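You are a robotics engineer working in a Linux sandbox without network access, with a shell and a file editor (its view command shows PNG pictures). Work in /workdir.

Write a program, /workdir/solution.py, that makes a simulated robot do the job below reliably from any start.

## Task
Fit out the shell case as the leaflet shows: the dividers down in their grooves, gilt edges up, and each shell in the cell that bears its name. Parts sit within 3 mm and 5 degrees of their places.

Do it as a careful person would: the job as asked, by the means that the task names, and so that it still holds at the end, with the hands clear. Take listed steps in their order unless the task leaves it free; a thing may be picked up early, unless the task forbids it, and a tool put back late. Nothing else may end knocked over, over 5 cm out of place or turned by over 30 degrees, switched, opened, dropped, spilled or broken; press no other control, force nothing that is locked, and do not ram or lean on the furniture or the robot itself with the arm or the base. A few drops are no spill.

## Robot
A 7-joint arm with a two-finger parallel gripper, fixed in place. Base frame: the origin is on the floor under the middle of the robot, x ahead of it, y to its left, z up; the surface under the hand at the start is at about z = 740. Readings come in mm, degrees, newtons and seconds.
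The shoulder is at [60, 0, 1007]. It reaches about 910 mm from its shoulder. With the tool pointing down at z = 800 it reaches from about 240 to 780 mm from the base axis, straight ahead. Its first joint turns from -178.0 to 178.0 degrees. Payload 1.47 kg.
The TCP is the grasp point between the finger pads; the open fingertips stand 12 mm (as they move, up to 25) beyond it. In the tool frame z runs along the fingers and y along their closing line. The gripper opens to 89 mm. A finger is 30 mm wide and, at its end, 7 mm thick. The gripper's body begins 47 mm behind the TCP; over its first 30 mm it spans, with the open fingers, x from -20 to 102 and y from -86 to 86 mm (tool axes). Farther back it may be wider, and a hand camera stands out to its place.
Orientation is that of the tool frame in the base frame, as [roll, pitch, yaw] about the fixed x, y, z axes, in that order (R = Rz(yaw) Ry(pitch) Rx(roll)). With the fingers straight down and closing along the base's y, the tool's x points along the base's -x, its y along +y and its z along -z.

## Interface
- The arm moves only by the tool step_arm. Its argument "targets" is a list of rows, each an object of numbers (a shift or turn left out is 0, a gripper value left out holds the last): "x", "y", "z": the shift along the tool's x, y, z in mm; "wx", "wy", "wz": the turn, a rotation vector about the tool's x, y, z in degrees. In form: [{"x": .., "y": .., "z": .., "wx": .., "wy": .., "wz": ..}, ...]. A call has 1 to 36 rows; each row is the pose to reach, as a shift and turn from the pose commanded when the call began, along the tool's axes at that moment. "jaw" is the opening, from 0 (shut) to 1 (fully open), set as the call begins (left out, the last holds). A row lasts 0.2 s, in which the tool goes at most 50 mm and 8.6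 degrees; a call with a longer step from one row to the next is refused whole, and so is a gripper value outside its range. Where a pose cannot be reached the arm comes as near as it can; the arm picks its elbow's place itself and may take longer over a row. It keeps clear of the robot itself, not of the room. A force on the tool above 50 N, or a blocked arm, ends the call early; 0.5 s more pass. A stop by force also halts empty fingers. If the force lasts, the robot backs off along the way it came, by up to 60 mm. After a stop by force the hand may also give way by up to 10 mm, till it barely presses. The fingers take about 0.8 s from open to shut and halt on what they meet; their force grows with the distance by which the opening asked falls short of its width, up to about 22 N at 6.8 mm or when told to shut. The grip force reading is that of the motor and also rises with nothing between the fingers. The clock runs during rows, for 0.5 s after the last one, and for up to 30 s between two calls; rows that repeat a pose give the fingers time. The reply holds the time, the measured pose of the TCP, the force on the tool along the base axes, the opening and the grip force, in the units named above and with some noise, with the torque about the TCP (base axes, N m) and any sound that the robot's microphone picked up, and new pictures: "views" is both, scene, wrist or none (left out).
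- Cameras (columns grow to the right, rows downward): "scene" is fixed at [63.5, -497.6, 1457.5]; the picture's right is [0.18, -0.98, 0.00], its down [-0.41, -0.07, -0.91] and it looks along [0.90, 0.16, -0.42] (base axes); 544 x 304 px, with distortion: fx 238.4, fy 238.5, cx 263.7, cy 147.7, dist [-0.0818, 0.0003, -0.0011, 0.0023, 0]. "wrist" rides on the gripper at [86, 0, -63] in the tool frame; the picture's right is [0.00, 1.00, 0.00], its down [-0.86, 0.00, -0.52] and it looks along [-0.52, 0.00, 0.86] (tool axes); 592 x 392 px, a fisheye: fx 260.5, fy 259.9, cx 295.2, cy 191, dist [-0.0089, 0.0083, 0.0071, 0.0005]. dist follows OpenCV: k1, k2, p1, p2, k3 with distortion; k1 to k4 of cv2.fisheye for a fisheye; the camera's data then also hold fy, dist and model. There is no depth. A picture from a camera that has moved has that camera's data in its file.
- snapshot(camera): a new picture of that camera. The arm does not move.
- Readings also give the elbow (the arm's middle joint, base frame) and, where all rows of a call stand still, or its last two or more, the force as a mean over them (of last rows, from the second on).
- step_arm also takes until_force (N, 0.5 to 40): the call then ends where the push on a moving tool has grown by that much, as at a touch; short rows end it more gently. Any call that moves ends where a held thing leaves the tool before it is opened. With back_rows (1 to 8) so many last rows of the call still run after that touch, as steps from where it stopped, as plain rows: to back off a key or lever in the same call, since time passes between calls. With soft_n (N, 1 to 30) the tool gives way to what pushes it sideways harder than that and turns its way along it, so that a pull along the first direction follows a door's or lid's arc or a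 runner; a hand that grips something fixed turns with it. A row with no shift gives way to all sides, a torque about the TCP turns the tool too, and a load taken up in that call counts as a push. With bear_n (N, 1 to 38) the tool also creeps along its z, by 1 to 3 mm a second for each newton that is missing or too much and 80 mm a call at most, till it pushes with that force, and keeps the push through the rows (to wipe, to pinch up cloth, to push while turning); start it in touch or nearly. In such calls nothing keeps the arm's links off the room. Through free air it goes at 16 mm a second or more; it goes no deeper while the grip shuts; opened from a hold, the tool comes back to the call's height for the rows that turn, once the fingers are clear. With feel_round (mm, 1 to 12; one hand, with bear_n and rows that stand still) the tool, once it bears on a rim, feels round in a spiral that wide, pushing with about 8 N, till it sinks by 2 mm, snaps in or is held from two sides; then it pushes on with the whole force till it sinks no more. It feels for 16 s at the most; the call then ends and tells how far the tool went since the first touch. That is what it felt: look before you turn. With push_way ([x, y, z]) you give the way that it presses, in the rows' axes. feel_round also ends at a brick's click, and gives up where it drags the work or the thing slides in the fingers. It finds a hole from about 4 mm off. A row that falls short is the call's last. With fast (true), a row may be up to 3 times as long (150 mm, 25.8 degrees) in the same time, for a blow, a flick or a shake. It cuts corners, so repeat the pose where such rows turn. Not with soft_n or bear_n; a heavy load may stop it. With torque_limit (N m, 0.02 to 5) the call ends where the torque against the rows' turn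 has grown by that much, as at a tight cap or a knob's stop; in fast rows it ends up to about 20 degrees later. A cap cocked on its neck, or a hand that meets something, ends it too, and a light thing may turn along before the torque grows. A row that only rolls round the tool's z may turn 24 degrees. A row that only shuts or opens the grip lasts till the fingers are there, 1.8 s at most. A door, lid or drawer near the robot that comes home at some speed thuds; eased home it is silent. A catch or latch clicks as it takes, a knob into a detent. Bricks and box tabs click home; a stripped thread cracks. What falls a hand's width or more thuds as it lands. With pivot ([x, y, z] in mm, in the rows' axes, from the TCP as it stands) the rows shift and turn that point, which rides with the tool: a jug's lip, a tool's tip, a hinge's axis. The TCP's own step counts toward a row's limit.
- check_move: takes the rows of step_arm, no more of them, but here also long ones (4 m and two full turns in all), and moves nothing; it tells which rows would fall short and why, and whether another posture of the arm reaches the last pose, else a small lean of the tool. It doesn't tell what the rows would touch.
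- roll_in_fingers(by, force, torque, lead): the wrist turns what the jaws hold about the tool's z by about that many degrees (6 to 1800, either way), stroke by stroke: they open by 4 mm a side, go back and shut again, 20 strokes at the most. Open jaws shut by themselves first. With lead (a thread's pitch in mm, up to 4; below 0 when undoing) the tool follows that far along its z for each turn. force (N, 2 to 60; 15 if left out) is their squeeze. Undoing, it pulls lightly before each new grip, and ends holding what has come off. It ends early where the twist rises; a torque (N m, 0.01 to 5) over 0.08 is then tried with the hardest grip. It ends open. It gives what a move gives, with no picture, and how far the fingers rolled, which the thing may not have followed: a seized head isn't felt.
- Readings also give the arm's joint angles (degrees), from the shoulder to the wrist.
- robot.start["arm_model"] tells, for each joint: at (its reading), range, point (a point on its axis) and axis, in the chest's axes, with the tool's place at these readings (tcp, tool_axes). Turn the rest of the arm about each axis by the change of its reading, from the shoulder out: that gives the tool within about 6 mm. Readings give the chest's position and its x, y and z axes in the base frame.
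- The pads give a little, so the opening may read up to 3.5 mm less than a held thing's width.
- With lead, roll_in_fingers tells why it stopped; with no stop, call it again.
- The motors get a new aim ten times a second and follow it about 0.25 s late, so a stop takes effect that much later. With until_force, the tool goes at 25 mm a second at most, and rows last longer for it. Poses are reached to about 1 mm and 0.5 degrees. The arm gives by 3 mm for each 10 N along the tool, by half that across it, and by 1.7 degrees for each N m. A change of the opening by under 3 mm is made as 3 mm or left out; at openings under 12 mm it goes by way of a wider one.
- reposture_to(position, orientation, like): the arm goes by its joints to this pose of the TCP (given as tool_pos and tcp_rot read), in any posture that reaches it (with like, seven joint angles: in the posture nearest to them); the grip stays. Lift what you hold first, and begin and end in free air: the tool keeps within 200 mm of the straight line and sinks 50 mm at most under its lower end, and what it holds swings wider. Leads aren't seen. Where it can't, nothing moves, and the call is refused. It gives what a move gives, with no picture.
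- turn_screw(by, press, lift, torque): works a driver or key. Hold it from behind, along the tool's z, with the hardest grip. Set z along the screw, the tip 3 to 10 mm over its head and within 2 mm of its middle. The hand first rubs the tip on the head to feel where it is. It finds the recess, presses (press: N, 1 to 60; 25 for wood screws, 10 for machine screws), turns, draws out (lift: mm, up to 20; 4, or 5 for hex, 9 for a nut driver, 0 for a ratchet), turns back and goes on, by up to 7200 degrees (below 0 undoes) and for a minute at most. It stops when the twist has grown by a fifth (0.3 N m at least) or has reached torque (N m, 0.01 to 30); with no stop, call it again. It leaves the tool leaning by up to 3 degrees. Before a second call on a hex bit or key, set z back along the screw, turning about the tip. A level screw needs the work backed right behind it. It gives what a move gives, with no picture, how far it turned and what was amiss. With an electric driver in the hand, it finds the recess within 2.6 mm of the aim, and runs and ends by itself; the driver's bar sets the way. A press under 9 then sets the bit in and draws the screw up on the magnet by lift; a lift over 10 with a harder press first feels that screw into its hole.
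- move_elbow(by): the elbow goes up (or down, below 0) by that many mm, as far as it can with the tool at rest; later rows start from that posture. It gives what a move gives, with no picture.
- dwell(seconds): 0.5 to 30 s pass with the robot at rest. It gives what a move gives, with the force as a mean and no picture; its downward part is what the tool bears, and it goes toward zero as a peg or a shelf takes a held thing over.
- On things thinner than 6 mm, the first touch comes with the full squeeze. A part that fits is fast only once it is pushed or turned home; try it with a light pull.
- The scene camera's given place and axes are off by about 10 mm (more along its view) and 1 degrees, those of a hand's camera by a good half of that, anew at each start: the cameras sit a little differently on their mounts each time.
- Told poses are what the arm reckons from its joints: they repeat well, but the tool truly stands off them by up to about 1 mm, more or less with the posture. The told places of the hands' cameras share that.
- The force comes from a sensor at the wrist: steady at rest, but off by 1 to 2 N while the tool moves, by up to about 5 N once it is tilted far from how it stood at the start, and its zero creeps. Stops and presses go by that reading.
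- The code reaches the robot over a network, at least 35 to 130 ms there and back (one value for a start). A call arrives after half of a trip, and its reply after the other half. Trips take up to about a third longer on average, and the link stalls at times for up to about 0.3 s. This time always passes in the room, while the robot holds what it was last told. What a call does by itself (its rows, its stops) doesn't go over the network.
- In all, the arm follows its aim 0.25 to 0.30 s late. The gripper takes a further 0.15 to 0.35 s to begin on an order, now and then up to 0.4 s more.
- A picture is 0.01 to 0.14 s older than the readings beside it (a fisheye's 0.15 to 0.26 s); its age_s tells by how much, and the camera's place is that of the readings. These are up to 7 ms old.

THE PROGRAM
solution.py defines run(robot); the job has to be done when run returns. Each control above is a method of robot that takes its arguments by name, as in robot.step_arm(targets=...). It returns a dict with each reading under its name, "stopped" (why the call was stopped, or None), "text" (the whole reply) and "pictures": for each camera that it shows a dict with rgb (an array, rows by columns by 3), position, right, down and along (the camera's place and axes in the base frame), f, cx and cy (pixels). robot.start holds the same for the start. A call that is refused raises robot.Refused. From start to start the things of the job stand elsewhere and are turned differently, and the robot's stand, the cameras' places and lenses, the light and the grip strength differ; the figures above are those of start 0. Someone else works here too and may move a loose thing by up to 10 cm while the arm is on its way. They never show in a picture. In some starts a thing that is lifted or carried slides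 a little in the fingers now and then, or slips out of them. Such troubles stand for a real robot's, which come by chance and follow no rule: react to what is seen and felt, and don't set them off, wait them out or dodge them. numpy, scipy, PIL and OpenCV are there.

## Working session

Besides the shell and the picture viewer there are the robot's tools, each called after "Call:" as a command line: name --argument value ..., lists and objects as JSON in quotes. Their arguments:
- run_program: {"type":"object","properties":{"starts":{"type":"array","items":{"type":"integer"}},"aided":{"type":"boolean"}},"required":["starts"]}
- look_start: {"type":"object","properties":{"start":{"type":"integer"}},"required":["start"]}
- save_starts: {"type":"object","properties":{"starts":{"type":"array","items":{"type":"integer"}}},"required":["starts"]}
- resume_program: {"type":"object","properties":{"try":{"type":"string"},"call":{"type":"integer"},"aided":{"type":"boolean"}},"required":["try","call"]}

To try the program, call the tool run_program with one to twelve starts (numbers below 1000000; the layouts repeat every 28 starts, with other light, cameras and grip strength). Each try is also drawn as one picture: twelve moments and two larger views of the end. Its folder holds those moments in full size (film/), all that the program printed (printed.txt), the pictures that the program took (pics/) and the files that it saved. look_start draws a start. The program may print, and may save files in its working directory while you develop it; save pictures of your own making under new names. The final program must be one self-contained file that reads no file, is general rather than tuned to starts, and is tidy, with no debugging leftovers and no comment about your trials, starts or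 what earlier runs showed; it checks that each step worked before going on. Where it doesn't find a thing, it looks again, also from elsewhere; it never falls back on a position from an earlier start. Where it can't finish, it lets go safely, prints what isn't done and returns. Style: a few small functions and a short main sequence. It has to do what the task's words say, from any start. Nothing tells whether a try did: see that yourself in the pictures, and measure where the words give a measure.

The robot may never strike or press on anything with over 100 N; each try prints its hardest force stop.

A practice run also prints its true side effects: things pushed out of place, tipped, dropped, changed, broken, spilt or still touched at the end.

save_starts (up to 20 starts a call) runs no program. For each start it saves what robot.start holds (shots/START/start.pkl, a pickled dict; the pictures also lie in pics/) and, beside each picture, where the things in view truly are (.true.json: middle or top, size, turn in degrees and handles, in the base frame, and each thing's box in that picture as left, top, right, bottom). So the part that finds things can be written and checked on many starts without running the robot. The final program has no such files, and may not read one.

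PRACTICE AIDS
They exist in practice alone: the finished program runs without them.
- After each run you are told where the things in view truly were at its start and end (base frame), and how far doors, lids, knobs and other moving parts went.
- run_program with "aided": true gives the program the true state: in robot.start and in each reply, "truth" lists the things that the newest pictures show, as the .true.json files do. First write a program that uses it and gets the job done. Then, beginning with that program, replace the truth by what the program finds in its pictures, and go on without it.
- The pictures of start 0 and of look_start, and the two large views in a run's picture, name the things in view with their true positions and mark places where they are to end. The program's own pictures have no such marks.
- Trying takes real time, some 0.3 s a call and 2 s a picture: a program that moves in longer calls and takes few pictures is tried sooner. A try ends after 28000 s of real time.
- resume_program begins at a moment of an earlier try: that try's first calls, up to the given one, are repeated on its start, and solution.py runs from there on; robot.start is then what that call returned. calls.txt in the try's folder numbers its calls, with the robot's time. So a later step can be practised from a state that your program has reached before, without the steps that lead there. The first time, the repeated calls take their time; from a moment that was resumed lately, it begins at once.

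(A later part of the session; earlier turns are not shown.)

```bash
cd /workdir && cat src/d_div.py src/d_stray.py
```

```text
# ---------------------------------------------------------------- the dividers

HALF_LENGTH = {"long": 122.5, "short": 104.5}
GROOVES = [("long", pose_of(0, 34.5, 0)), ("long", pose_of(0, -34.5, 0)),
           ("short", pose_of(40.5, 0, 0, 90)), ("short", pose_of(-40.5, 0, 0, 90))]
DIVIDER_GAP, SLOT_PITCH, RACK = 28.0, 48.0, (90, 100)


def divider_pattern(kind, like=gold, flank=9):
    half = HALF_LENGTH[kind]
    pattern = [(like, 0.6, patch(half, 0))]
    for side in (-1, 1):
        pattern += [(like, -0.3, patch(half, 0, y=flank * side)),
                    (like, 0.2, patch(6, 0, x=(half - 9) * side)),
                    (like, -0.2, patch(6, 1, x=(half + 10) * side))]
    return pattern


def gilt_stretches(kind):
    """From where to where the edge is gilt; the notches cut it into three on a long divider."""
    half = HALF_LENGTH[kind]
    return np.reshape([-half, *[-44, -37, 37, 44] * (kind == "long"), half], (-1, 2))


def divider_edges(kind):
    edges = []
    for start, end in gilt_stretches(kind):
        edges += [edge((start + 3, y, 0), (end - 3, y, 0), (0, -y / 3, 0), GILT) for y in (-3, 3)]
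        edges += [edge((x, -1, 0), (x, 1, 0), (inward, 0, 0), GILT)
                  for x, inward in ((start, 1), (end, -1))]
    return lambda eye: np.concatenate(edges)


def shows_gilt(view, kind, pose):
    """Whether the gilt edge is in view, and begins and ends where it should."""
    line = patch(HALF_LENGTH[kind] + 10, 0, step=1)
    bounds, points = gilt_stretches(kind).ravel(), to_world(pose, line)
    colours = view.colours(points[None])[0]
    telling = view.sees(points) & (np.abs(line[:, :1] - bounds).min(axis=1) > 2)
    telling &= ndimage.minimum_filter1d(colours.max(axis=1), 9) > 35
    wrong = np.where(np.searchsorted(bounds, line[:, 0]) % 2, gold(colours) < 0.1, gold(colours) > 0.5)
    return telling.mean() > 0.3 and np.sum(wrong & telling) < 3


def measure_divider(view, kind, near):
    """The pose of the middle of the gilt edge, if a divider of this kind stands near there."""
    score, rough = search(view, divider_pattern(kind), near, (30, 12), 1.5, np.arange(-3, 3.1, 0.75))
    for start in (near, rough) * int(score > 0.25):
        pose = fit([view], divider_edges(kind), start, LEVEL, (8, 5, 3))[1]
        if shows_gilt(view, kind, pose):
            return pose
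    return None


def spot_rack(view, case):
    """Roughly the pose of one of the dividers that stand outside the case."""
    score, line = search(view, divider_pattern("short"), *WHOLE_TABLE, 3, range(0, 180, 2),
                         lambda points: ~in_case(case, points))
    return line if score > 0.35 else None


def racked_dividers(bench, count):
    """The kinds and poses of the dividers in the rack, from the nearest to the farthest."""
    found = []
    for height in (240, 290, 200):
        line = bench.seek("the rack", lambda view: spot_rack(view, bench.case), bench.rack)
        view, found = bench.look_down(line, height), []
        line = search(view, divider_pattern("short"), line, (30, 24), 2, range(-8, 9))[1]
        for slot in range(-3, 4):
            for kind in HALF_LENGTH:
                pose = measure_divider(view, kind, moved(line, left=SLOT_PITCH * slot))
                if pose is not None and not in_case(bench.case, pose[:3]):
                    found.append((kind, pose))
                    break
        if len(found) >= count:
            break
    if found:
        bench.rack = np.mean([pose for _, pose in found], axis=0)
    return sorted(found, key=lambda item: distance(item[1], SHOULDER))


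def divider_grips():
    """Tool poses in a divider's frame, the handiest first."""
    grips = []
    for offset, pitch in itertools.product((13, 6, 0, -8, -20, -30, -45, -60), range(0, 41, 5)):
        lean = pose_of(offset, 0, -23 if offset > -50 else -17, 0, pitch)
        grip = compose(lean + 15 * np.sin(np.radians(pitch)) * UP, tip_length(6) * UP)
        grips.append((abs(pitch - 24) + abs(offset - 13 + pitch / 3), grip))
    return [grip for _, grip in sorted(grips, key=lambda item: item[0])]


def gripping_pose(bench, divider, grip, obstacles=()):
    """A tool pose that holds the divider so, from either end, with room to lift it; or None."""
    poses = [unwound(compose(moved(divider, turn=turn), grip)) for turn in (0, 180)]
    for pose in sorted(poses, key=lambda pose: abs(pose[3] - azimuth(pose))):
        if bench.allows(pose) and bench.allows(pose + 60 * UP) and clearance(pose, 14, obstacles) > 2:
            return pose
    return None


def seating_pose(bench, kind, groove, grip):
    around = walls(bench.case, False) + walls(bench.case)[6:] * (kind == "short")
    return gripping_pose(bench, compose(bench.case, groove), grip, around)


def plan_divider(bench, kind, divider, groove):
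    """A grip that suits both where the divider stands and its groove; or None."""
    return next((grip for grip in divider_grips() if gripping_pose(bench, divider, grip) is not None
                 and seating_pose(bench, kind, groove, grip) is not None), None)


def grip_divider(bench, kind, divider, grip, pose):
    """Measure the divider once more from just over the tool pose, and take hold of it."""
    arm = bench.arm
    arm.open_to(50)
    divider = measure_divider(bench.look_from(pose + 60 * UP), kind, divider)
    if divider is None:
        raise Trouble(f"the {kind} divider is no longer where it was")
    pose = compose(aligned(divider, pose[3]), grip)
    arm.open_to(DIVIDER_GAP)
    arm.go(pose + 30 * UP)
    arm.go(pose, 3, until_force=5)
    close_on(bench, 0, f"the {kind} divider")


def turn_rack(bench, handle, angles):
    """Turn the rack on the spot, by the first of the angles that suits, holding a short divider."""
    side = np.sign(to_local(handle, bench.rack_middle[:3])[1])
    middle = moved(handle, left=1.5 * SLOT_PITCH * side)
    for angle, grip in itertools.product(angles, divider_grips()):
        start = gripping_pose(bench, handle, grip)
        turns = np.linspace(0, angle, 20)
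        if start is not None and all(bench.allows(turned_about(start, middle, t)) for t in turns):
            grip_divider(bench, "short", handle, grip, start)
            stopped = bench.arm.follow([turned_about(bench.arm.aim, middle, t) for t in turns[1:]],
                                       until_force=12)
            bench.rack_turn += bench.arm.aim[3] - bench.taken_at[3]
            bench.arm.open_to(DIVIDER_GAP)
            withdraw(bench.arm)
            if not stopped:
                return
            break
    raise Trouble("the rack cannot be turned")


def pick_divider(bench, kind, groove, left):
    """The farthest divider of this kind in the rack, which holds so many; and the others there.

    A rack that is partly out of reach is turned, and turned back before the last one is taken.
    """
    for _ in range(4):
        racked = racked_dividers(bench, left)
        divider = next((pose for name, pose in racked[::-1] if name == kind), None)
        if divider is None:
            raise Trouble(f"there is no {kind} divider in the rack")
        middle = bench.rack if left == len(GROOVES) else bench.rack_middle
        aside = to_local(divider, middle[:3])[1]
        bench.rack_middle = moved(divider, left=aside - wrap(aside - SLOT_PITCH / 2, SLOT_PITCH))
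        if len(racked) == 1 and abs(bench.rack_turn) > 8:
            turn_rack(bench, divider, [-bench.rack_turn])
        elif plan_divider(bench, kind, divider, groove) is None:
            turn_rack(bench, racked[0][1], [
                angle for angle in sorted(range(-90, 91, 10), key=abs)[1:] if all(
                    plan_divider(bench, name, turned_about(pose, bench.rack_middle, angle * share),
                                 groove) is not None
                    for name, pose in racked for share in (0.65, 1))])
        else:
            return divider, [item for item in racked if item[1] is not divider]
    raise Trouble(f"the {kind} divider is out of reach")


def aim_divider(bench, kind, groove, grip):
    """Bring the held divider over its groove and measure both.

    Gives the tool pose that seats it, and how far it has slid down in the fingers.
    """
    arm = bench.arm
    for _ in range(3):
        pose = seating_pose(bench, kind, groove, grip)
        if pose is None:
            break
        bench.travel(pose + 58 * UP, RIM + 60)
        view = arm.look()
        if sees_case(bench, view):
            level, slid = (fit([view], divider_edges(kind), compose(view.tool, inverse(grip)),
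                               [4, 2, 10 * free, 1, 3 * free, 0], (10, 5, 3))[1] for free in (0, 1))
            dbg('held', relative(compose(view.tool, inverse(grip)), level), relative(level, slid), arm.gap)
            seat = aligned(compose(bench.case, groove), pose[3])
            return compose(seat, relative(level, view.tool)), level[2] - slid[2]
        find_case(bench)
    raise Trouble(f"the {kind} divider cannot be brought over its groove")


def grip_anew(bench, kind, groove, grip):
    """Stand the held divider on the rim beside its groove, and take it as deep as at first."""
    arm = bench.arm
    stand = moved(seating_pose(bench, kind, groove, grip), left=9, up=RIM - FLOOR + 0.5)
    bench.travel(stand + 30 * UP, 0)
    h = arm.feel_down(stand, 0)
    arm.open_to(12)
    arm.slide(stand, 2, until_force=4)
    arm.open_to(0)
    dbg('  anew', round(h, 1), arm.pose - stand, arm.gap)
    arm.go(stand + 30 * UP, 10)


def lower_divider(arm, seat):
    """Lower the divider, trying a little to each side where it catches. True if it went in."""
    shifts = np.array([(0, 0.6, 0, 0), (0.7, 0, 0, 0), (0, 0.4, 0, 0.3), (0, 0.4, 0, -0.3),
                       (0, 1.3, 0, 0), (1.5, 0, 0, 0), (2.5, 0, 0, 0)])
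    arm.go(seat + 35 * UP, 10)
    for shift in [(), *(side * shift for shift in shifts for side in (1, -1))]:
        pose = moved(seat, *shift)
        arm.slide(pose + min(arm.aim[2] + 2.5 - seat[2], 35) * UP)
        arm.slide(pose - UP, 1, until_force=2.2)
        if 2 < arm.pose[2] - seat[2] < 20:
            dbg('  push', round(arm.pose[2] - seat[2], 1))
            arm.slide(pose - UP, 1, until_force=7)
        dbg('  lower', shift, round(arm.pose[2] - seat[2], 1), arm.reply['force'], arm.reply['ft_torque'])
        if not 9 < arm.pose[2] - seat[2] < 28.5:
            break
    return arm.pose[2] < seat[2] + 9


def seat_divider(bench, kind, groove, grip):
    """Set the held divider into its groove; one that has slid in the fingers is gripped anew."""
    arm = bench.arm
    for count in range(4):
        seat, slid = aim_divider(bench, kind, groove, grip)
        if (slid < 6 or count % 2) and lower_divider(arm, seat):
            return
        if not arm.holding:
            break
        grip_anew(bench, kind, groove, grip)
    raise Trouble(f"the {kind} divider does not go into its groove")


def pressed_home(bench, kind, groove):
    """Press on the gilt edge with shut fingers. True if it is level with the rim."""
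    arm = bench.arm
    seats = (seating_pose(bench, kind, groove, grip) for grip in divider_grips())
    seat = next((seat for seat in seats if seat is not None), None)
    if seat is None:
        raise Trouble(f"the {kind} divider is out of reach in the case")
    touch = seat + (RIM - to_world(seat, [-15, 0, -tip_length(0)])[2]) * UP
    arm.open_to(0)
    bench.travel(touch + 15 * UP, CRUISE)
    height = arm.feel_down(touch, 5, 8)
    withdraw(arm)
    dbg('pressed', round(height, 1))
    return -4.5 < height < 2


# ---------------------------------------------------------------- a divider that has slipped out

WOOD = paint((0.14, -0.29, 4.8), (0.12, 0.14, 1.0))
NOTCHES = {"long": (40.5, 1), "short": (34.5, -1)}


def rack_boxes(middle):
    """The rack's plate and its two rails."""
    return [box(middle, 83, 95, 6)] + [box(moved(middle, x), 8, 95, 15) for x in (-75, 75)]


def hidden_by(view, boxes):
    """Which pixels show these boxes."""
    mask = np.zeros(view.rgb.shape[:2], np.uint8)
    for (pose, half), part in itertools.product(boxes, np.linspace(-1, 1, 7)):
        for pixel in view.project(grid(pose + part * half[2] * UP, *half[:2], 3)).reshape(-1, 2):
            cv2.circle(mask, np.int32(pixel + 0.5), 4, 1, -1)
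    return mask > 0


class Overlay:
    """Several views laid over each other, with the pale wood and gilt that are not accounted for.

    Each image holds where these show, and what speaks for a wooden face and for a gilt one.
    """

    def __init__(self, views, rack, dividers):
        self.views, self.rack, self.images = views, rack, []
        for view in views:
            clear = ~hidden_by(view, dividers) & (view.rgb.max(axis=-1) > 35)
            gilt, bare = gold(view.rgb) * clear, clear & ~hidden_by(view, rack)
            body = np.maximum(np.minimum(1.5 * WOOD(view.rgb), 1) * bare, gilt)
            wooden = (body - 0.5) * bare
            self.images.append(np.float32(np.dstack([body, wooden, wooden + 3 * gilt - 0.5 * clear])))

    def colours(self, points):
        return np.mean([sample(image[..., 0], view.project(points))
                        for view, image in zip(self.views, self.images)], axis=0)

    def sees(self, points):
        return True

    def settle(self, kind, pose):
        """The pose of a divider's middle, near this one, that explains most; with its score."""
        x, across = np.meshgrid(np.linspace(-1, 1, 99) * HALF_LENGTH[kind], np.linspace(-0.9, 0.9, 7))
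        crossing, half = NOTCHES[kind]
        notched = np.where((np.abs(np.abs(x) - crossing) < 3.5) & (half * across > 0.1), -2, 1)
        faces = []
        for side in (-1, 1):
            faces += [(np.dstack([x, 3 * side + 0 * x, 14 * across]), [0, 28 * side, 0], 1, notched),
                      (np.dstack([x, 3 * across, 14 * side + 0 * x]), [0, 0, 6 * side], 1 + (side > 0), 1)]

        def placed(change):
            return compose(pose, change * [3, 1, 1, 0.5, 0.5, 5])

        def loss(change):
            place, score = placed(change), 0
            frame = axes(place)
            for view, image in zip(self.views, self.images):
                sight = unit((view.position - place[:3]) @ frame * [0, 1, 1])
                for points, normal, channel, weight in (face for face in faces if sight @ face[1] > 0):
                    pixels = view.project(points @ frame.T + place[:3])
                    score += sight @ normal * np.mean(weight * sample(image, pixels)[..., channel])
            line = place[:3] + x[0, :, None] * frame[:, 0]
            ground = TABLE + np.max([2 * part[1][2] * over(part, line) for part in self.rack], axis=0)
            return 0.3 * np.max(ground + 2 - line[:, 2], initial=0) - score / len(self.views)

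        best = optimize.minimize(loss, np.zeros(6), options={"maxiter": 20}, jac=lambda change: [
            loss(change + step / 2) - loss(change - step / 2) for step in np.eye(6)])
        return -best.fun, placed(best.x)


def ring_views(bench, place):
    views = [bench.look_down(place, 270)]
    for way in azimuth(place) + np.arange(-150, 151, 60):
        spot = moved(pose_of(*place[:2], 0, way), 140)
        views.append(bench.look_down(spot, 240, (5, 15, 25, 33), [way, azimuth(place)]))
    return views


def locate_divider(bench, kind):
    """The pose of the middle of the divider that left the hand, however it lies."""
    bench.arm.open_to(FULL_GAP)
    pattern = divider_pattern(kind, np.float32, 24)
    for place in (bench.left_at, bench.rack_middle, bench.case):
        overlay = Overlay(ring_views(bench, place), rack_boxes(bench.rack_middle), bench.standing)
        score, rough = best_of(search(overlay, pattern, pose_of(*place[:2], z), (170, 170), 3,
                                      range(0, 180, 2)) for z in range(745, 800, 10))
        if score > 0.2:
            score, body = best_of(overlay.settle(kind, rough + pose_of(0, 0, 0, 0, 0, roll))
                                  for roll in range(-150, 180, 60))
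            dbg('  stray', round(score, 2), body); TRUE_DIV(bench, kind, body)
            if score > 0.3:
                return body
    raise Trouble(f"the {kind} divider is not to be seen")


def cross_grips(bench, body):
    """Ways to grip the divider across from above, however it is rolled: cost, gap, tool pose."""
    plate, *rails = rack_boxes(bench.rack_middle)
    width, height = (np.abs(heading(body[5] + turn)) @ [6, 28] for turn in (0, 90))
    for along, pitch, room in itertools.product(range(-105, 106, 15), (0, 15, 30), (24, 16, 8)):
        spot = to_world(body, [along, 0, 0])
        around = walls(bench.case, False) + bench.standing + rails + [plate] * (not over(plate, spot))
        gaps = width + room, width, 6 if spot[2] < RIM else width
        for level in [max(spot[2] - 7, TABLE)] + [RIM + 2] * int(spot[2] < RIM < spot[2] + height / 2 - 6):
            tips = pose_of(*spot[:2], level + 15 * heading(pitch)[1], aligned(body, azimuth(spot))[3], pitch)
            tool = unwound(compose(tips, tip_length(gaps[0]) * UP))
            free = min(clearance(tool, gap, around) for gap in gaps)
            if free > 0.5 and all(bench.allows(tool + up * UP, gaps[0]) for up in (0, 60)):
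                yield abs(along) + pitch - 3 * room - 15 * min(free, 4), gaps[0], tool
                break


def shove_divider(bench, kind, body):
    """Push the divider out of a narrow place along its length, with the shut fingers."""
    arm, line = bench.arm, aligned(body, azimuth(body))
    around = walls(bench.case, False) + bench.standing + rack_boxes(bench.rack_middle)
    for aside, level, pitch, side in itertools.product(
            (0, 4, -4, 8, -8, 12, -12), (1.5, 7.5, 16.5), (0, 20, 40), (1, -1)):
        end = to_world(line, [side * (HALF_LENGTH[kind] + 25), 0, 0])
        low = max(end[2] - 7, TABLE + level)
        tips = pose_of(*end[:2], low + 15 * heading(pitch)[1], line[3], pitch)
        start = unwound(compose(moved(tips, left=aside), tip_length(0) * UP))
        path = [moved(start, -side * way) for way in range(0, 81, 20)]
        if low < end[2] + 3 and all(clearance(pose, 0, around) > 1 and bench.allows(pose + up * UP, 0)
                                    for pose in path for up in (0, 50)):
            arm.open_to(0)
            bench.travel(start + 45 * UP, CRUISE)
            if arm.feel_down(start, 0) < 6:
                arm.slide(moved(arm.aim, -80 * side), 5, until_force=6)
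                dbg('  shoved', side, aside, pitch, low, arm.pose - start, arm.force)
                arm.slide(moved(arm.aim, 3 * side))
                bench.left_at = moved(line, -55 * side)
                return withdraw(arm)
            withdraw(arm)
    raise Trouble(f"there is no way to take hold of the {kind} divider")


def pinch_pose(bench, body, spare):
    """For a divider that lies flat and raised: its hinge, and a grip on it that leans halfway over.

    One finger is then under the gilt edge. None if there is no such grip.
    """
    side = np.sign(body[5])
    around = walls(bench.case, False) + bench.standing + rack_boxes(bench.rack_middle)
    hinge = moved(np.r_[body[:4], 0, 48 * side], 0, 14 * side, -1)
    for pitch, turn in itertools.product((0, 15), (0, 180)):
        tool = unwound(compose(hinge, compose(pose_of(0, 0, 2, turn, pitch), tip_length(52) * UP)))
        way = [compose(tool, up * UP) for up in (0, 15, 45)]
        if all(bench.allows(pose, 52, spare) and clearance(pose, 52, around) > 2 + spare for pose in way):
            return hinge, tool
    return None


def resting_poses(bench, kind):
    """Poses on top of the case in which a divider is well supported and askew to all grooves."""
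    props = walls(bench.case, False) + bench.standing
    yaws = [bench.case[3] + turn for turn in range(0, 360, 15) if turn % 90]
    yaws.sort(key=lambda yaw: abs(wrap(yaw - azimuth(bench.case))))
    for yaw, place in itertools.product(yaws[:10], np.random.permutation(patch(96, 84, step=12))):
        rest = pose_of(*to_world(bench.case, place), yaw)
        points = grid(rest, HALF_LENGTH[kind] - 12, 24, 3)
        borne = np.any([over(prop, points) for prop in props], axis=0)
        if borne[:, :22].any(axis=1).all() and borne[:, -22:].any(axis=1).all():
            yield rest


def lay_on_case(bench, kind, body, roll):
    """Lay the held divider, whose middle has this pose, across the case with this roll."""
    arm, grip = bench.arm, relative(body, bench.arm.aim)
    for spare, rest in itertools.product((3, 0.5), resting_poses(bench, kind)):
        goal = rest + pose_of(0, 0, np.abs(heading(roll)) @ [14, 3], 0, 0, roll)
        tool = unwound(compose(goal, grip))
        if all(bench.allows(tool + up * UP) for up in (0, 50)) and (
                abs(roll) < 80 or pinch_pose(bench, goal, spare)):
            break
    else:
        raise Trouble(f"there is no place to lay the {kind} divider")
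    arm.go(arm.aim + 15 * UP, 5)
    bench.travel(tool + 25 * UP, RIM + 70)
    height = arm.feel_down(tool, 10, 4)
    dbg('  put down', round(height, 1), arm.gap, arm.force)
    bench.left_at, bench.stood = goal, rest + 28 * UP
    arm.open_to(arm.gap + 10)
    arm.go(arm.aim + 35 * UP, 10)


def raise_divider(bench, kind, hinge, tool):
    """Tip the flat divider up into the closing fingers, and stand it across the case."""
    arm = bench.arm
    arm.open_to(52)
    bench.travel(compose(tool, 45 * UP), RIM + 100)
    arm.go(tool, 3, until_force=5)
    arm.open_to(16)
    arm.go(tool + 8 * UP, 2)
    close_on(bench, 0, f"the {kind} divider")
    dbg('  pinched', arm.gap, arm.force)
    lay_on_case(bench, kind, aligned(compose(hinge, 14 * UP), tool[3]), 0)


def carry_divider(bench, kind, body, gap, tool):
    """Grip the divider across and lay it on the case, flat or on edge as the fingers turn it.

    One that they turn gilt edge down is let go at a slant, so that it falls flat.
    """
    arm = bench.arm
    arm.open_to(gap)
    bench.travel(tool + 40 * UP, CRUISE)
    height = arm.feel_down(tool, 0)
    dbg('  across', round(height, 1), round(gap), arm.force)
    if height > 12:
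        raise Trouble(f"the fingers came down on something by the {kind} divider")
    arm.slide(arm.aim + 0.7 * (height > 1) * UP)
    close_on(bench, 0, f"the {kind} divider")
    dbg('  got', arm.gap, arm.force)
    body = aligned(body, tool[3])
    roll = 90 * np.sign(body[5]) if arm.gap > 15 else 0
    lay_on_case(bench, kind, np.r_[body[:5], roll], roll or 30 * (abs(body[5]) > 90))


def regain_divider(bench, kind):
    """Get the divider that left the hand to stand upright again; gives the pose of its gilt edge."""
    for _ in range(6):
        bench.arm.open_to(FULL_GAP)
        divider = measure_divider(bench.look_down(bench.stood, 240), kind, bench.stood)
        if divider is not None:
            return divider
        body = locate_divider(bench, kind)
        flat = abs(abs(body[5]) - 90) < 25 and abs(body[4]) < 1 and abs(body[2] - RIM - 2) < 3
        pinch = flat and pinch_pose(bench, np.r_[body[:2], RIM + 3, body[3:]], -2)
        ways = sorted(cross_grips(bench, body), key=lambda way: way[0] + np.random.uniform(0, 30))
        if pinch:
            raise_divider(bench, kind, *pinch)
        elif ways:
            carry_divider(bench, kind, body, *ways[0][1:])
        else:
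            shove_divider(bench, kind, body)
    raise Trouble(f"the {kind} divider cannot be stood up again")


def fit_divider(bench, index):
    """Set a divider into its groove, until it is seen and felt to be down in it."""
    kind, groove = GROOVES[index]
    arm = bench.arm
    for _ in range(4):
        arm.open_to(FULL_GAP)
        view, seat = find_case(bench), compose(bench.case, groove)
        line = to_world(seat, patch(HALF_LENGTH[kind] - 10, 1))[None]
        if gold(view.colours(line)[view.sees(line)]).mean() > 0.5 and pressed_home(bench, kind, groove):
            bench.stood = None
            return
        if bench.stood is None:
            divider, others = pick_divider(bench, kind, groove, len(GROOVES) - index)
            others += [(name, compose(bench.case, pose)) for name, pose in GROOVES[:index]]
            bench.standing = [box(pose, HALF_LENGTH[name], 3, RIM - TABLE) for name, pose in others]
        else:
            divider = regain_divider(bench, kind)
        grip = plan_divider(bench, kind, divider, groove)
        if grip is None:
            raise Trouble(f"the {kind} divider is out of reach")
        grip_divider(bench, kind, divider, grip, gripping_pose(bench, divider, grip))
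        bench.stood = divider
        arm.go(arm.aim + 15 * UP, 5)
        arm.go(arm.aim + 43 * UP, 15)
        DROP(bench, kind, groove, grip)
        seat_divider(bench, kind, groove, grip)
        bench.left_at = arm.pose
        arm.open_to(14)
        withdraw(arm)
    raise Trouble(f"the {kind} divider is not down in its groove")
```

```bash
cd /workdir && cat src/e_shellsee.py src/f_shellmove.py
```

```text
# ---------------------------------------------------------------- the shells

def arc(half_x, half_y, angles, x=0.0, y=0.0):
    return heading(np.array(angles)).T * [half_x, half_y] + [x, y]


def mirrored(*half):
    return np.r_[half, np.array(half[::-1]) * [1, -1]]


def fivefold(*points):
    return np.concatenate([np.array(points) @ [heading(a), heading(a + 90)] for a in range(0, 360, 72)])


class Shell:
    """A kind of shell, in the frame in which the leaflet shows it.

    Level is the height of its outline. Where the outline fits in several turns, the light marks
    (or dark ones, with a contrast of -1) tell them apart.
    """

    def __init__(self, name, cell, colour, height, level, outline, turns=1, marks=(), contrast=1):
        self.name, self.cell, self.height, self.level = name, CELL * cell, height, level
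        self.turns, self.marks, self.contrast = turns, np.array(marks), contrast
        self.colour = np.float32(colour)
        ring = np.r_[outline, outline[:1]]
        along = np.r_[0, np.cumsum(np.linalg.norm(np.diff(ring, axis=0), axis=1))]
        steps = np.linspace(0, along[-1], 80, endpoint=False)
        self.outline = np.c_[tuple(np.interp(steps, along, ring[:, i]) for i in (0, 1)) + (0 * steps,)]
        self.inward = unit(np.cross(UP[:3], np.gradient(self.outline, axis=0)))
        self.inward *= -np.sign(np.sum(self.inward * self.outline))
        length, width = np.ptp(self.outline[:, :2], axis=0)
        self.slender, self.wide = length > 1.3 * width, width > 48
        self.facet = -5.7 * (name == "whelk")
        self.holds = np.array((0, 180) if self.slender else (90, 270)) + self.facet
        self.waist = -13 if name == "turret" else -99
        self.rolls = name in ("whelk", "turret", "olive")
        self.paint = paint(tint(self.colour), (0.12 + 0.2 * (name == "starfish"), 0.13, 0.6))

    def upset(self):
        """The shell as it may show after a fall: its rim on top, in the colours of either side."""
        other = copy.copy(self)
        belly = paint(tint(np.float32(BELLIES.get(self.name, self.colour))), (0.1, 0.08, 0.5))
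        other.paint = lambda rgb: np.maximum(self.paint(rgb), belly(rgb))
        other.level, other.turns = self.height, 1
        return other

    def pattern(self, like):
        body = np.concatenate([self.outline * size for size in (0.3, 0.55, 0.7, 0.85)])
        return [(like, 1, body), (like, -0.7, self.outline - 4 * self.inward)]

    def against(self, ground):
        """A function that tells the shell (1) from this ground (0), in light or shadow."""
        way = unit(self.colour - (self.colour @ unit(ground)) * unit(ground))
        full = min(0.7 * unit(self.colour) @ way, 0.28)
        return lambda rgb: np.clip(rgb @ way / (np.linalg.norm(rgb, axis=-1) + 20) / full, 0, 1)


Sighting = collections.namedtuple("Sighting", "score share size pose")
BELLIES = {"cockle": (205, 203, 175), "cowrie": (135, 119, 106)}
ROUND = range(0, 360, 10)
SHELLS = [
    Shell("scallop", (-1, 1), (220, 148, 160), 15, 2, mirrored(
        (24.3, 14.7), (18, 15), (15.3, 13), (2, 27.3), (-6, 26.8), (-13.7, 23.3), (-20.2, 16.3),
        (-23.7, 8), (-24.5, 1))[:, ::-1]),
    Shell("whelk", (0, 1), (205, 142, 80), 27, 13, mirrored(
        (-29.3, 0.7), (-12, 6.7), (3.5, 14), (12.5, 15), (16, 11), (20, 10), (29.3, 0.5))),
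    Shell("cockle", (1, 1), (165, 149, 111), 19, 3, arc(21.9, 23.9, ROUND), 360, np.concatenate(
        [arc(21.8 * f, 23.9 * f, np.arange(2.2, 360, 12), y=10.7 * (1 - f))
         for f in np.arange(0.35, 0.83, 0.05)])),
    Shell("cowrie", (-1, 0), (88, 58, 44), 20, 8, mirrored(
        (-23.7, 3), (-21, 8.5), (-15.3, 12.7), (-7, 15.3), (2, 15), (13.3, 12), (19.3, 8), (23.8, 2)),
        2, [(-19.3, 5.3), (8.5, 9), (8.4, 0), (-15.2, 6.7), (13.8, 7.1), (-1.9, 6.5), (-7.9, -1.9)]),
    Shell("starfish", (0, 0), (155, 42, 32), 14, 3, fivefold((27.5, 0), (21.3, 4), (10.2, 7.4), (10.4, 19)),
          5, [(-13.9, 11.6), (14.1, 0.4), (4.5, -8.1), (-12.4, 5.8), (8.2, -1.9), (-0.7, 8.1), (8.8, -16.4)]),
    Shell("moon snail", (1, 0), (160, 176, 190), 21, 6, arc(19.9, 19.9, ROUND), 360, np.r_[
        arc(15.2, 15.2, range(85, 167, 4)), arc(10.1, 10.1, range(230, 358, 8), x=1.9)], -1),
    Shell("turret", (-1, -1), (210, 203, 128), 18, 9, mirrored(
        (-31.5, 1), (-30.3, 3.3), (-26.5, 5.3), (-23.5, 9.3), (-20.5, 10.3), (18, 3.5), (31.5, 0.7))),
    Shell("urchin", (0, -1), (135, 172, 128), 22, 8, arc(20.9, 20.9, ROUND), 360, np.r_[
        fivefold(*np.concatenate([arc(r, r, (3, 21)) for r in (11, 15)])),
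        [(14.9, 11.1), (-0.7, -18.9), (18.4, -3.7), (1.6, 7.7), (-5.1, -17.2), (11.7, -6.9),
         (-14.4, -7.2), (7, 11.6)]]),
    Shell("olive", (1, -1), (122, 100, 165), 20, 10, mirrored(
        (-25.8, 1), (-24.3, 3.7), (-16.7, 8), (-3.5, 10.5), (8, 11), (15.7, 9), (18.5, 5), (25.8, 0.5))),
]


def ground_colour(view, pose):
    around = view.colours(grid(pose, 36, 36, 3)).reshape(-1, 3)
    return np.average(around, axis=0, weights=CLOTH(around) + FELT(around) + 1e-9)


def settle(view, shell, solid, pose, telling):
    """Lay the outline on the edge of the solid patch; gives the share that fits, size and pose."""
    soft = cv2.GaussianBlur(solid(view.colours(grid(pose, 44, 44, 0.5))), (0, 0), 2.6)
    outline = shell.outline[telling(to_world(pose, shell.outline - 2 * shell.inward))]

    def misses(change):
        places = to_world(pose_of(*change[:2], 0, change[2]), outline * (1 + change[3] / 25))
        return np.r_[ndimage.map_coordinates(soft, (places[:, 1::-1].T + 44) * 2, order=1) - 0.6,
                     change / 50]

    best = optimize.least_squares(misses, np.zeros(4), loss="cauchy", f_scale=0.12)
    share = np.sum(np.abs(best.fun[:-4]) < 0.17) / max(len(outline), 50)
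    return share, 1 + best.x[3] / 25, moved(pose, *best.x[:2], turn=best.x[2])


def turn_by_marks(view, shell, pose):
    """Of the turns that the outline allows, the one in which the shell's marks show best."""
    dome = grid(np.zeros(6), 32, 32, 0.25)
    bulge = 1 - np.sum((dome[..., :2] / shell.outline[:, :2].max(axis=0)) ** 2, axis=-1)
    dome[..., 2] = (shell.height - shell.level) * np.sqrt(np.maximum(bulge, 0))
    shade = np.log(view.colours(to_world(pose, dome))[..., 1] + 12)
    detail = cv2.GaussianBlur(shade, (0, 0), 1.5) - cv2.GaussianBlur(shade, (0, 0), 8)
    turns = np.arange(0, 360, 360 / shell.turns)
    marks = np.stack([shell.marks @ [heading(turn), heading(turn + 90)] for turn in turns])
    scores = [shell.contrast * sample(detail, (marks + shift[:2] + 32) * 4).mean(axis=1)
              for shift in patch(0.3, 0.3, step=0.3)]
    return moved(pose, turn=turns[np.max(scores, axis=0).argmax()])


def measure_shell(view, shell, near, case):
    """How well the shell's colour and outline show near there, its apparent size and its pose.

    Both near and the pose are at the height of what the shell lies on.
    """
    def telling(points):
        return against_ground(view, case, points)

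    score, pose = search(view, shell.pattern(shell.paint), near + shell.level * UP, (16, 16), 2,
                         range(0, 360, 15), telling=telling)
    solid = shell.against(ground_colour(view, pose))
    rims = [(solid, side, shell.outline + 1.5 * side * shell.inward) for side in (1, -1)]
    pose = search(view, shell.pattern(solid) + rims, pose, (10, 10), 0.5, range(0, 360, 4),
                  telling=telling)[1]
    share, size, pose = settle(view, shell, solid, pose, telling)
    if shell.turns > 1:
        pose = turn_by_marks(view, shell, pose)
    return Sighting(score, share, size, pose - shell.level * UP)


def spot_shell(view, shell, case, shunned):
    """Where the shell's colour shows best, on the cloth or in the case, away from shunned places."""
    def best_in(area, half, inside, extra):
        def allowed(points):
            apart = [np.hypot(*np.moveaxis(points - pose[:3], -1, 0)[:2]) > 18 for pose in shunned]
            return np.all([in_case(case, points) == inside, *apart], axis=0)

        return search(view, shell.pattern(shell.paint) + extra, area - 20 * UP, half, 3,
                      range(0, 360 // shell.turns, 20), allowed,
                      lambda points: against_ground(view, case, points))

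    outside, spot = best_in(*WHOLE_TABLE, False, [(CLOTH, 0.5, border(38, 38))])
    return best_of([(outside - 0.45, spot), best_in(case, INSIDE, True, [])])


def speckles(view, shell, pose):
    """The fine pattern on the back of a shell that is round like a barrel."""
    back = grid(np.zeros(6), 20, 8, 0.4)
    bulge = np.sqrt(np.maximum(shell.level ** 2 - back[..., 1] ** 2, 0))
    back[..., 2] = shell.level + bulge * (1 - (back[..., 0] / 32) ** 2)
    shade = np.log(view.colours(to_world(pose, back))[..., 1] + 12)
    detail = cv2.GaussianBlur(shade, (0, 0), 1) - cv2.GaussianBlur(shade, (0, 0), 2.5)
    detail -= detail.mean(axis=1, keepdims=True)
    return np.tanh(detail / np.abs(detail).mean())


def silhouette(bench, view, shell, near):
    """The points that the shell covers as seen from above, however it lies; none if it is absent."""
    points = grid(near + 12 * UP, 70, 70, 1)
    colours, telling = view.colours(points), against_ground(view, bench.case, points)
    like = shell.paint(colours)
    solid = shell.against(ground_colour(view, near))(colours) > 0.6
    solid &= telling & (CLOTH(colours) + FELT(colours) < 0.3)
    solid &= (np.abs(to_local(bench.rack_middle, points)[..., :2]) > RACK).any(axis=-1)
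    for other, pose in bench.shells.items():
        if other.name != shell.name:
            foreign = (distance(points.T, pose).T < 38) & (other.paint(colours) > like)
            solid, like = solid & ~foreign, like * ~foreign
    heart = ndimage.gaussian_filter(like * telling, 4) * (distance(points.T, near).T < 22)
    if heart.max() < 0.3:
        return np.zeros((0, 3))
    away = ndimage.distance_transform_edt(heart < heart.max())
    core = (ndimage.distance_transform_edt(solid) > 4.5) & (away < 24) | (away < 3)
    likely = (solid & (PAPER(colours) < 0.1) | (like > 0.3)) & (away < 36)
    labels = np.select([core, likely, away < 48], [cv2.GC_FGD, cv2.GC_PR_FGD, cv2.GC_PR_BGD])
    shades = np.clip((tint(colours) - [0, 0, 4.2]) * [90, 90, 40] + 128, 0, 255)
    labels = cv2.grabCut(np.uint8(shades), np.uint8(labels), None, None, None, 2,
                         cv2.GC_INIT_WITH_MASK)[0]
    parts = ndimage.label(ndimage.binary_opening(labels % 2, np.ones((3, 3))))[0]
    return points[parts == parts[away == 0].max()]


# ---------------------------------------------------------------- moving the shells

LAY = -4.0
PLAY = 1.6


def shell_place(case, shell, lay=LAY):
    """Where the leaflet shows the shell: in the middle of its cell, a little below the name."""
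    middle = (shell.outline.min(axis=0) + shell.outline.max(axis=0)) / 2
    return compose(case, pose_of(shell.cell[0] - middle[0], shell.cell[1] + lay, FLOOR - RIM))


class Grip:
    """A hold on a shell: the tool's pose in the shell's frame, with the tips on the ground.

    A slender shell that is taken askew turns square to the fingers as they close.
    """

    def __init__(self, shell, turn, pitch):
        square = pose_of(0, 0, 0, 180 * round(turn / 180) + shell.facet if shell.slender else turn)
        spots = to_local(square, shell.outline[shell.outline[:, 0] > shell.waist])
        touches = [spots[side > side.max() - 0.2] for side in (-spots[:, 1], spots[:, 1])]
        forked = any(np.diff(np.sort(touch[:, 0])).max(initial=0) > 10 for touch in touches)
        right, left = (touch.mean(axis=0) for touch in touches)
        spread, (ahead, aside, _) = abs(left[0] - right[0]), (left + right) / 2
        behind = min(shell.level / np.tan(np.radians(2 * pitch + 0.01)), 15)
        slack = max(min(behind - 8 - spread / 2, abs(ahead)), 0)
        if shell.waist > -30:
            ahead, slack = (shell.waist + 15) * heading(square[3])[0], 0
        middle = moved(square, ahead - slack * np.sign(ahead), aside, turn=turn - square[3])
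        spots = to_local(middle, shell.outline)
        self.middle, self.skew, self.width = middle, abs(turn - square[3]), left[1] - right[1]
        self.span = 2 * np.abs(spots[np.abs(spots[:, 0]) < 22, 1]).max()
        self.square = spread < 1.5 and not forked
        self.sound = self.skew <= 54 and spread <= 2 * behind + 3 and not (forked and pitch)
        self.pose = compose(moved(middle, -behind) + pose_of(0, 0, 0, 0, pitch),
                            pose_of(15, 0, tip_length(self.width)))

    def on(self, pose):
        return unwound(compose(pose, self.pose))


def first_clear(start, end, gap, obstacles, margin=0.5):
    """The first pose on the way from start to end at which the hand is clear; or None."""
    poses = np.linspace(start, end, int(2 * np.linalg.norm((end - start)[:3])) + 2)
    return next((pose for pose in poses if clearance(pose, gap, obstacles) > margin), None)


def surroundings(bench, shell):
    """Everything that the hand has to keep off while it handles this shell."""
    others = [box(pose, *np.abs(other.outline[:, :2]).max(axis=0) + 1, pose[2] - TABLE + other.height)
              for other, pose in bench.shells.items() if other is not shell and (
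                  not in_case(bench.case, pose[:3]) or distance(pose, bench.shells[shell]) > 35)]
    return walls(bench.case) + others + [box(bench.rack_middle, *RACK, 15)]


def opening(bench, shell, pose, grip):
    """How wide the fingers can be as they come down for this grip; None if they cannot come."""
    tool, obstacles = grip.on(pose), surroundings(bench, shell)
    if all(bench.allows(tool + up * UP, grip.span + 10) for up in (0, 50)):
        for room in (10, 7, 4):
            if all(clearance(tool + up * UP, grip.span + room, obstacles) > room / 5 - 0.7
                   for up in (0, 15, 30)):
                return grip.span + room
    return None


def entry(bench, shell, grip):
    """The lowest tool pose in the shell's cell at which the fingers can let go; or None."""
    tool = grip.on(shell_place(bench.case, shell, -1 if shell.slender else -2.5))
    tool = first_clear(tool, tool + (30 if shell.wide else 0) * UP, grip.width + PLAY,
                       walls(bench.case), 0.3)
    if tool is not None and all(bench.allows(tool + up * UP, grip.width) for up in (0, 40)):
        return tool
    return None


def direct_grip(bench, shell, pose):
    """A grip that takes the shell from this pose straight to its place; or None."""
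    for pitch in (0, 10, 20):
        grips = [Grip(shell, turn, pitch) for turn in shell.holds]
        grips = [grip for grip in grips if grip.sound and opening(bench, shell, pose, grip)
                 and entry(bench, shell, grip) is not None]
        if grips:
            return min(grips, key=lambda grip: abs(wrap(grip.on(pose)[3] - azimuth(pose))))
    return None


def spare_grips(bench, shell, pose):
    """All grips that can take the shell from this pose, the surest first."""
    grips = [(pitch, Grip(shell, turn, pitch))
             for turn in range(0, 360, 18) for pitch in range(0, 51, 10)]
    grips.sort(key=lambda item: item[0] + 1.5 * item[1].skew)
    return (grip for _, grip in grips if grip.sound and opening(bench, shell, pose, grip))


def take_shell(bench, shell, pose, grip):
    """Feel for the ground on both sides of the shell, grip it and lift it over the case's rim."""
    arm, tool, gap = bench.arm, grip.on(pose), opening(bench, shell, pose, grip)
    shorter = (tip_length(grip.width) - tip_length(gap)) * np.cos(np.radians(tool[4]))
    arm.open_to(gap)
    bench.travel(tool + 35 * UP, RIM + 40)
    ground = arm.feel_down(tool - shorter * UP, 3)
    if ground > 2:
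        raise Trouble(f"the fingers came down on something by the {shell.name}")
    arm.go(tool + (ground - 0.3) * UP)
    close_on(bench, grip.width - 9, f"the {shell.name}")
    bench.in_hand = shell
    dbg('  took', shell.name, 'turn', grip.pose[3], 'pitch', round(grip.pose[4]), 'w', round(grip.width, 1), 'open', round(gap, 1), 'gap', arm.gap, 'ground', round(ground, 1), arm.reply['force'])
    arm.go(tool + 48 * UP, 10)
    if not arm.holding:
        raise Trouble(f"the {shell.name} slipped out")


def come_free(arm, rest, gap):
    """Open and withdraw from a cell, but not while a finger leans on a divider and would lift it."""
    arm.open_to(gap)
    for _ in range(3):
        push = (arm.force - rest) @ axes(arm.aim)[:, 1]
        if abs(push) < 0.8:
            break
        dbg('  unload', round(push, 1), arm.reply['grip_force'])
        arm.slide(moved(arm.aim, left=0.5 * np.sign(push)))
    withdraw(arm)


def lay_in_cell(bench, shell, grip):
    """Lay the held shell in its place, or let it go as low over it as the fingers fit."""
    arm = bench.arm
    for _ in range(2):
        bench.travel(grip.on(shell_place(bench.case, shell)) + 42 * UP, 0)
        if sees_case(bench, arm.look()):
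            break
        find_case(bench)
    tool, place = entry(bench, shell, grip), grip.on(shell_place(bench.case, shell))
    if tool is None:
        raise Trouble(f"the cell of the {shell.name} is out of reach")
    arm.go(np.r_[tool[:2], place[2] + 36, tool[3:]])
    rest, height = arm.force, arm.feel_down(tool, 0 if shell.wide else 3)
    dbg('  laid', 'drop', round(tool[2] - place[2], 1), 'met', round(height, 1), arm.reply['force'], arm.gap)
    if height > 5 or not arm.holding:
        raise Trouble(f"the {shell.name} does not go into its cell")
    tool[2] = place[2] = arm.pose[2]
    nearest = first_clear(place, tool, arm.gap + PLAY, walls(bench.case), 0.1)
    if nearest is not None and not shell.wide:
        arm.go(nearest)
    bench.leave(shell_place(bench.case, shell))
    come_free(arm, rest, arm.gap + PLAY + shell.wide)


def free_spots(bench, shell, near):
    """A few bare places on the table, well within reach, the nearest first."""
    view = bench.look_down(pose_of(*(SHOULDER[:2] + 480 * heading(azimuth(near))), 0), 280)
    spots = [pose_of(*(SHOULDER[:2] + out * heading(way)), TABLE)
             for out in range(360, 601, 40) for way in range(-50, 61, 5)]
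    taken = [pose for other, pose in bench.shells.items() if other is not shell]
    found = []
    for spot in sorted(spots, key=lambda spot: distance(spot, near)):
        around = grid(spot, 45, 45, 5)
        if (all(distance(spot, pose) > 80 for pose in taken) and not in_case(bench.case, spot[:3], 70)
                and np.mean(CLOTH(view.colours(around)) * view.sees(around) > 0.3) > 0.97):
            found.append(spot)
    return found[:8]


def restage(bench, shell, pose, suits):
    """Lay the shell on a bare place, turned to suit the next step. False if there is no way."""
    grips = spare_grips(bench, shell, pose)
    first = next(grips, None)
    spots = free_spots(bench, shell, pose) if first else []
    for grip in itertools.chain([first], grips):
        for spot, turn in itertools.product(spots, sorted(range(-180, 180, 30), key=abs)):
            goal = moved(spot, turn=pose[3] + turn)
            square = moved(goal, turn=wrap(grip.pose[3] - shell.facet, 180) * shell.slender)
            if opening(bench, shell, goal, grip) and all(
                    suits(bench, shell, moved(square, turn=t)) for t in (-25, 0, 25)):
                take_shell(bench, shell, pose, grip)
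                bench.travel(grip.on(goal) + 48 * UP, 0)
                set_down(bench, grip.on(goal), goal)
                return True
    return False


def set_down(bench, tool, place):
    """Lower the held shell till it touches the table, and let it go."""
    arm = bench.arm
    arm.feel_down(tool, 3)
    bench.leave(place)
    arm.open_to(arm.gap + 8)
    withdraw(arm)


def pinches(bench, shell, pose, goal):
    """Ways to draw the shell to the goal by its flanks: worth, gap, width, first and last pose."""
    off, obstacles = relative(pose, goal), walls(bench.case)
    twist, shift = np.clip(wrap(off[3]), -30, 30), np.hypot(*off[:2])
    margin = 0.5 if shell.rolls else 1.3
    if shell.wide:
        goal, twist = moved(pose, *off[:2] * (1 + 1.2 / max(shift, 2))), twist + np.clip(twist / 2, -2, 2)
    for turn in shell.holds if shell.slender else range(0, 360, 18):
        grip = Grip(shell, turn, 0)
        ends = [grip.on(pose), grip.on(np.r_[goal[:3], pose[3] + twist, 0, 0])]
        ends[1][3] = ends[0][3] + twist
        gap = next((gap for gap in np.arange(grip.width + 8, 5, -1)
                    if all(clearance(end, gap, obstacles) > margin for end in ends)), 0)
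        if gap and all(bench.allows(end + up * UP, gap) for end in ends for up in (0, 40)):
            along = abs(heading(turn + 90) @ off[:2]) / max(shift, abs(twist), 1)
            yield min(gap / grip.width, 1.1) + 0.4 * along, gap, grip.width, *ends


def draw_shell(bench, shell, pose, goal, choice):
    """Draw the shell to the goal in its cell: pinched, nudged, or pressed on where it is flat."""
    arm = bench.arm
    ways = sorted(pinches(bench, shell, pose, goal), key=lambda way: -way[0])[:4]
    if not ways:
        raise Trouble(f"the {shell.name} cannot be reached in its cell")
    _, gap, width, start, end = ways[choice % len(ways)]
    arm.open_to(gap)
    bench.travel(start + 32 * UP, RIM + 40)
    rest = arm.force
    arm.slide(start - 2 * UP, 1.5, until_force=2.5)
    height = arm.pose[2] - start[2]
    dbg('  draw', 'turn', round(wrap(start[3] - pose[3])), 'gap', round(gap, 1), round(width, 1), 'h', round(height, 1), arm.force - rest, arm.gap, 0 + (height < 8 and not shell.wide))
    if shell.wide or height > 0.75 * shell.height:
        arm.follow(np.linspace(start, end, 7)[[0, 0, 0, 1, 2, 3, 4, 5, 6]] + height * UP, bear_n=3)
    elif height < 8 or shell.rolls:
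        down = (height - 0.5 if height > 2 else 0.5) * UP
        arm.open_to(min(gap, width - 2) - 4, start + down)
        arm.follow(np.linspace(start, end, 9)[1:] + down)
        gap = min(arm.gap + PLAY, gap)
    else:
        end = np.r_[end[:3] + 0.4 * unit(end[:3] - start[:3] + 1e-6), start[3:]]
        arm.follow(np.linspace(start, end, 6)[[0, 1, 2, 3, 4, 5, 5]] + (height + 1) * UP)
    come_free(arm, rest, gap)
```

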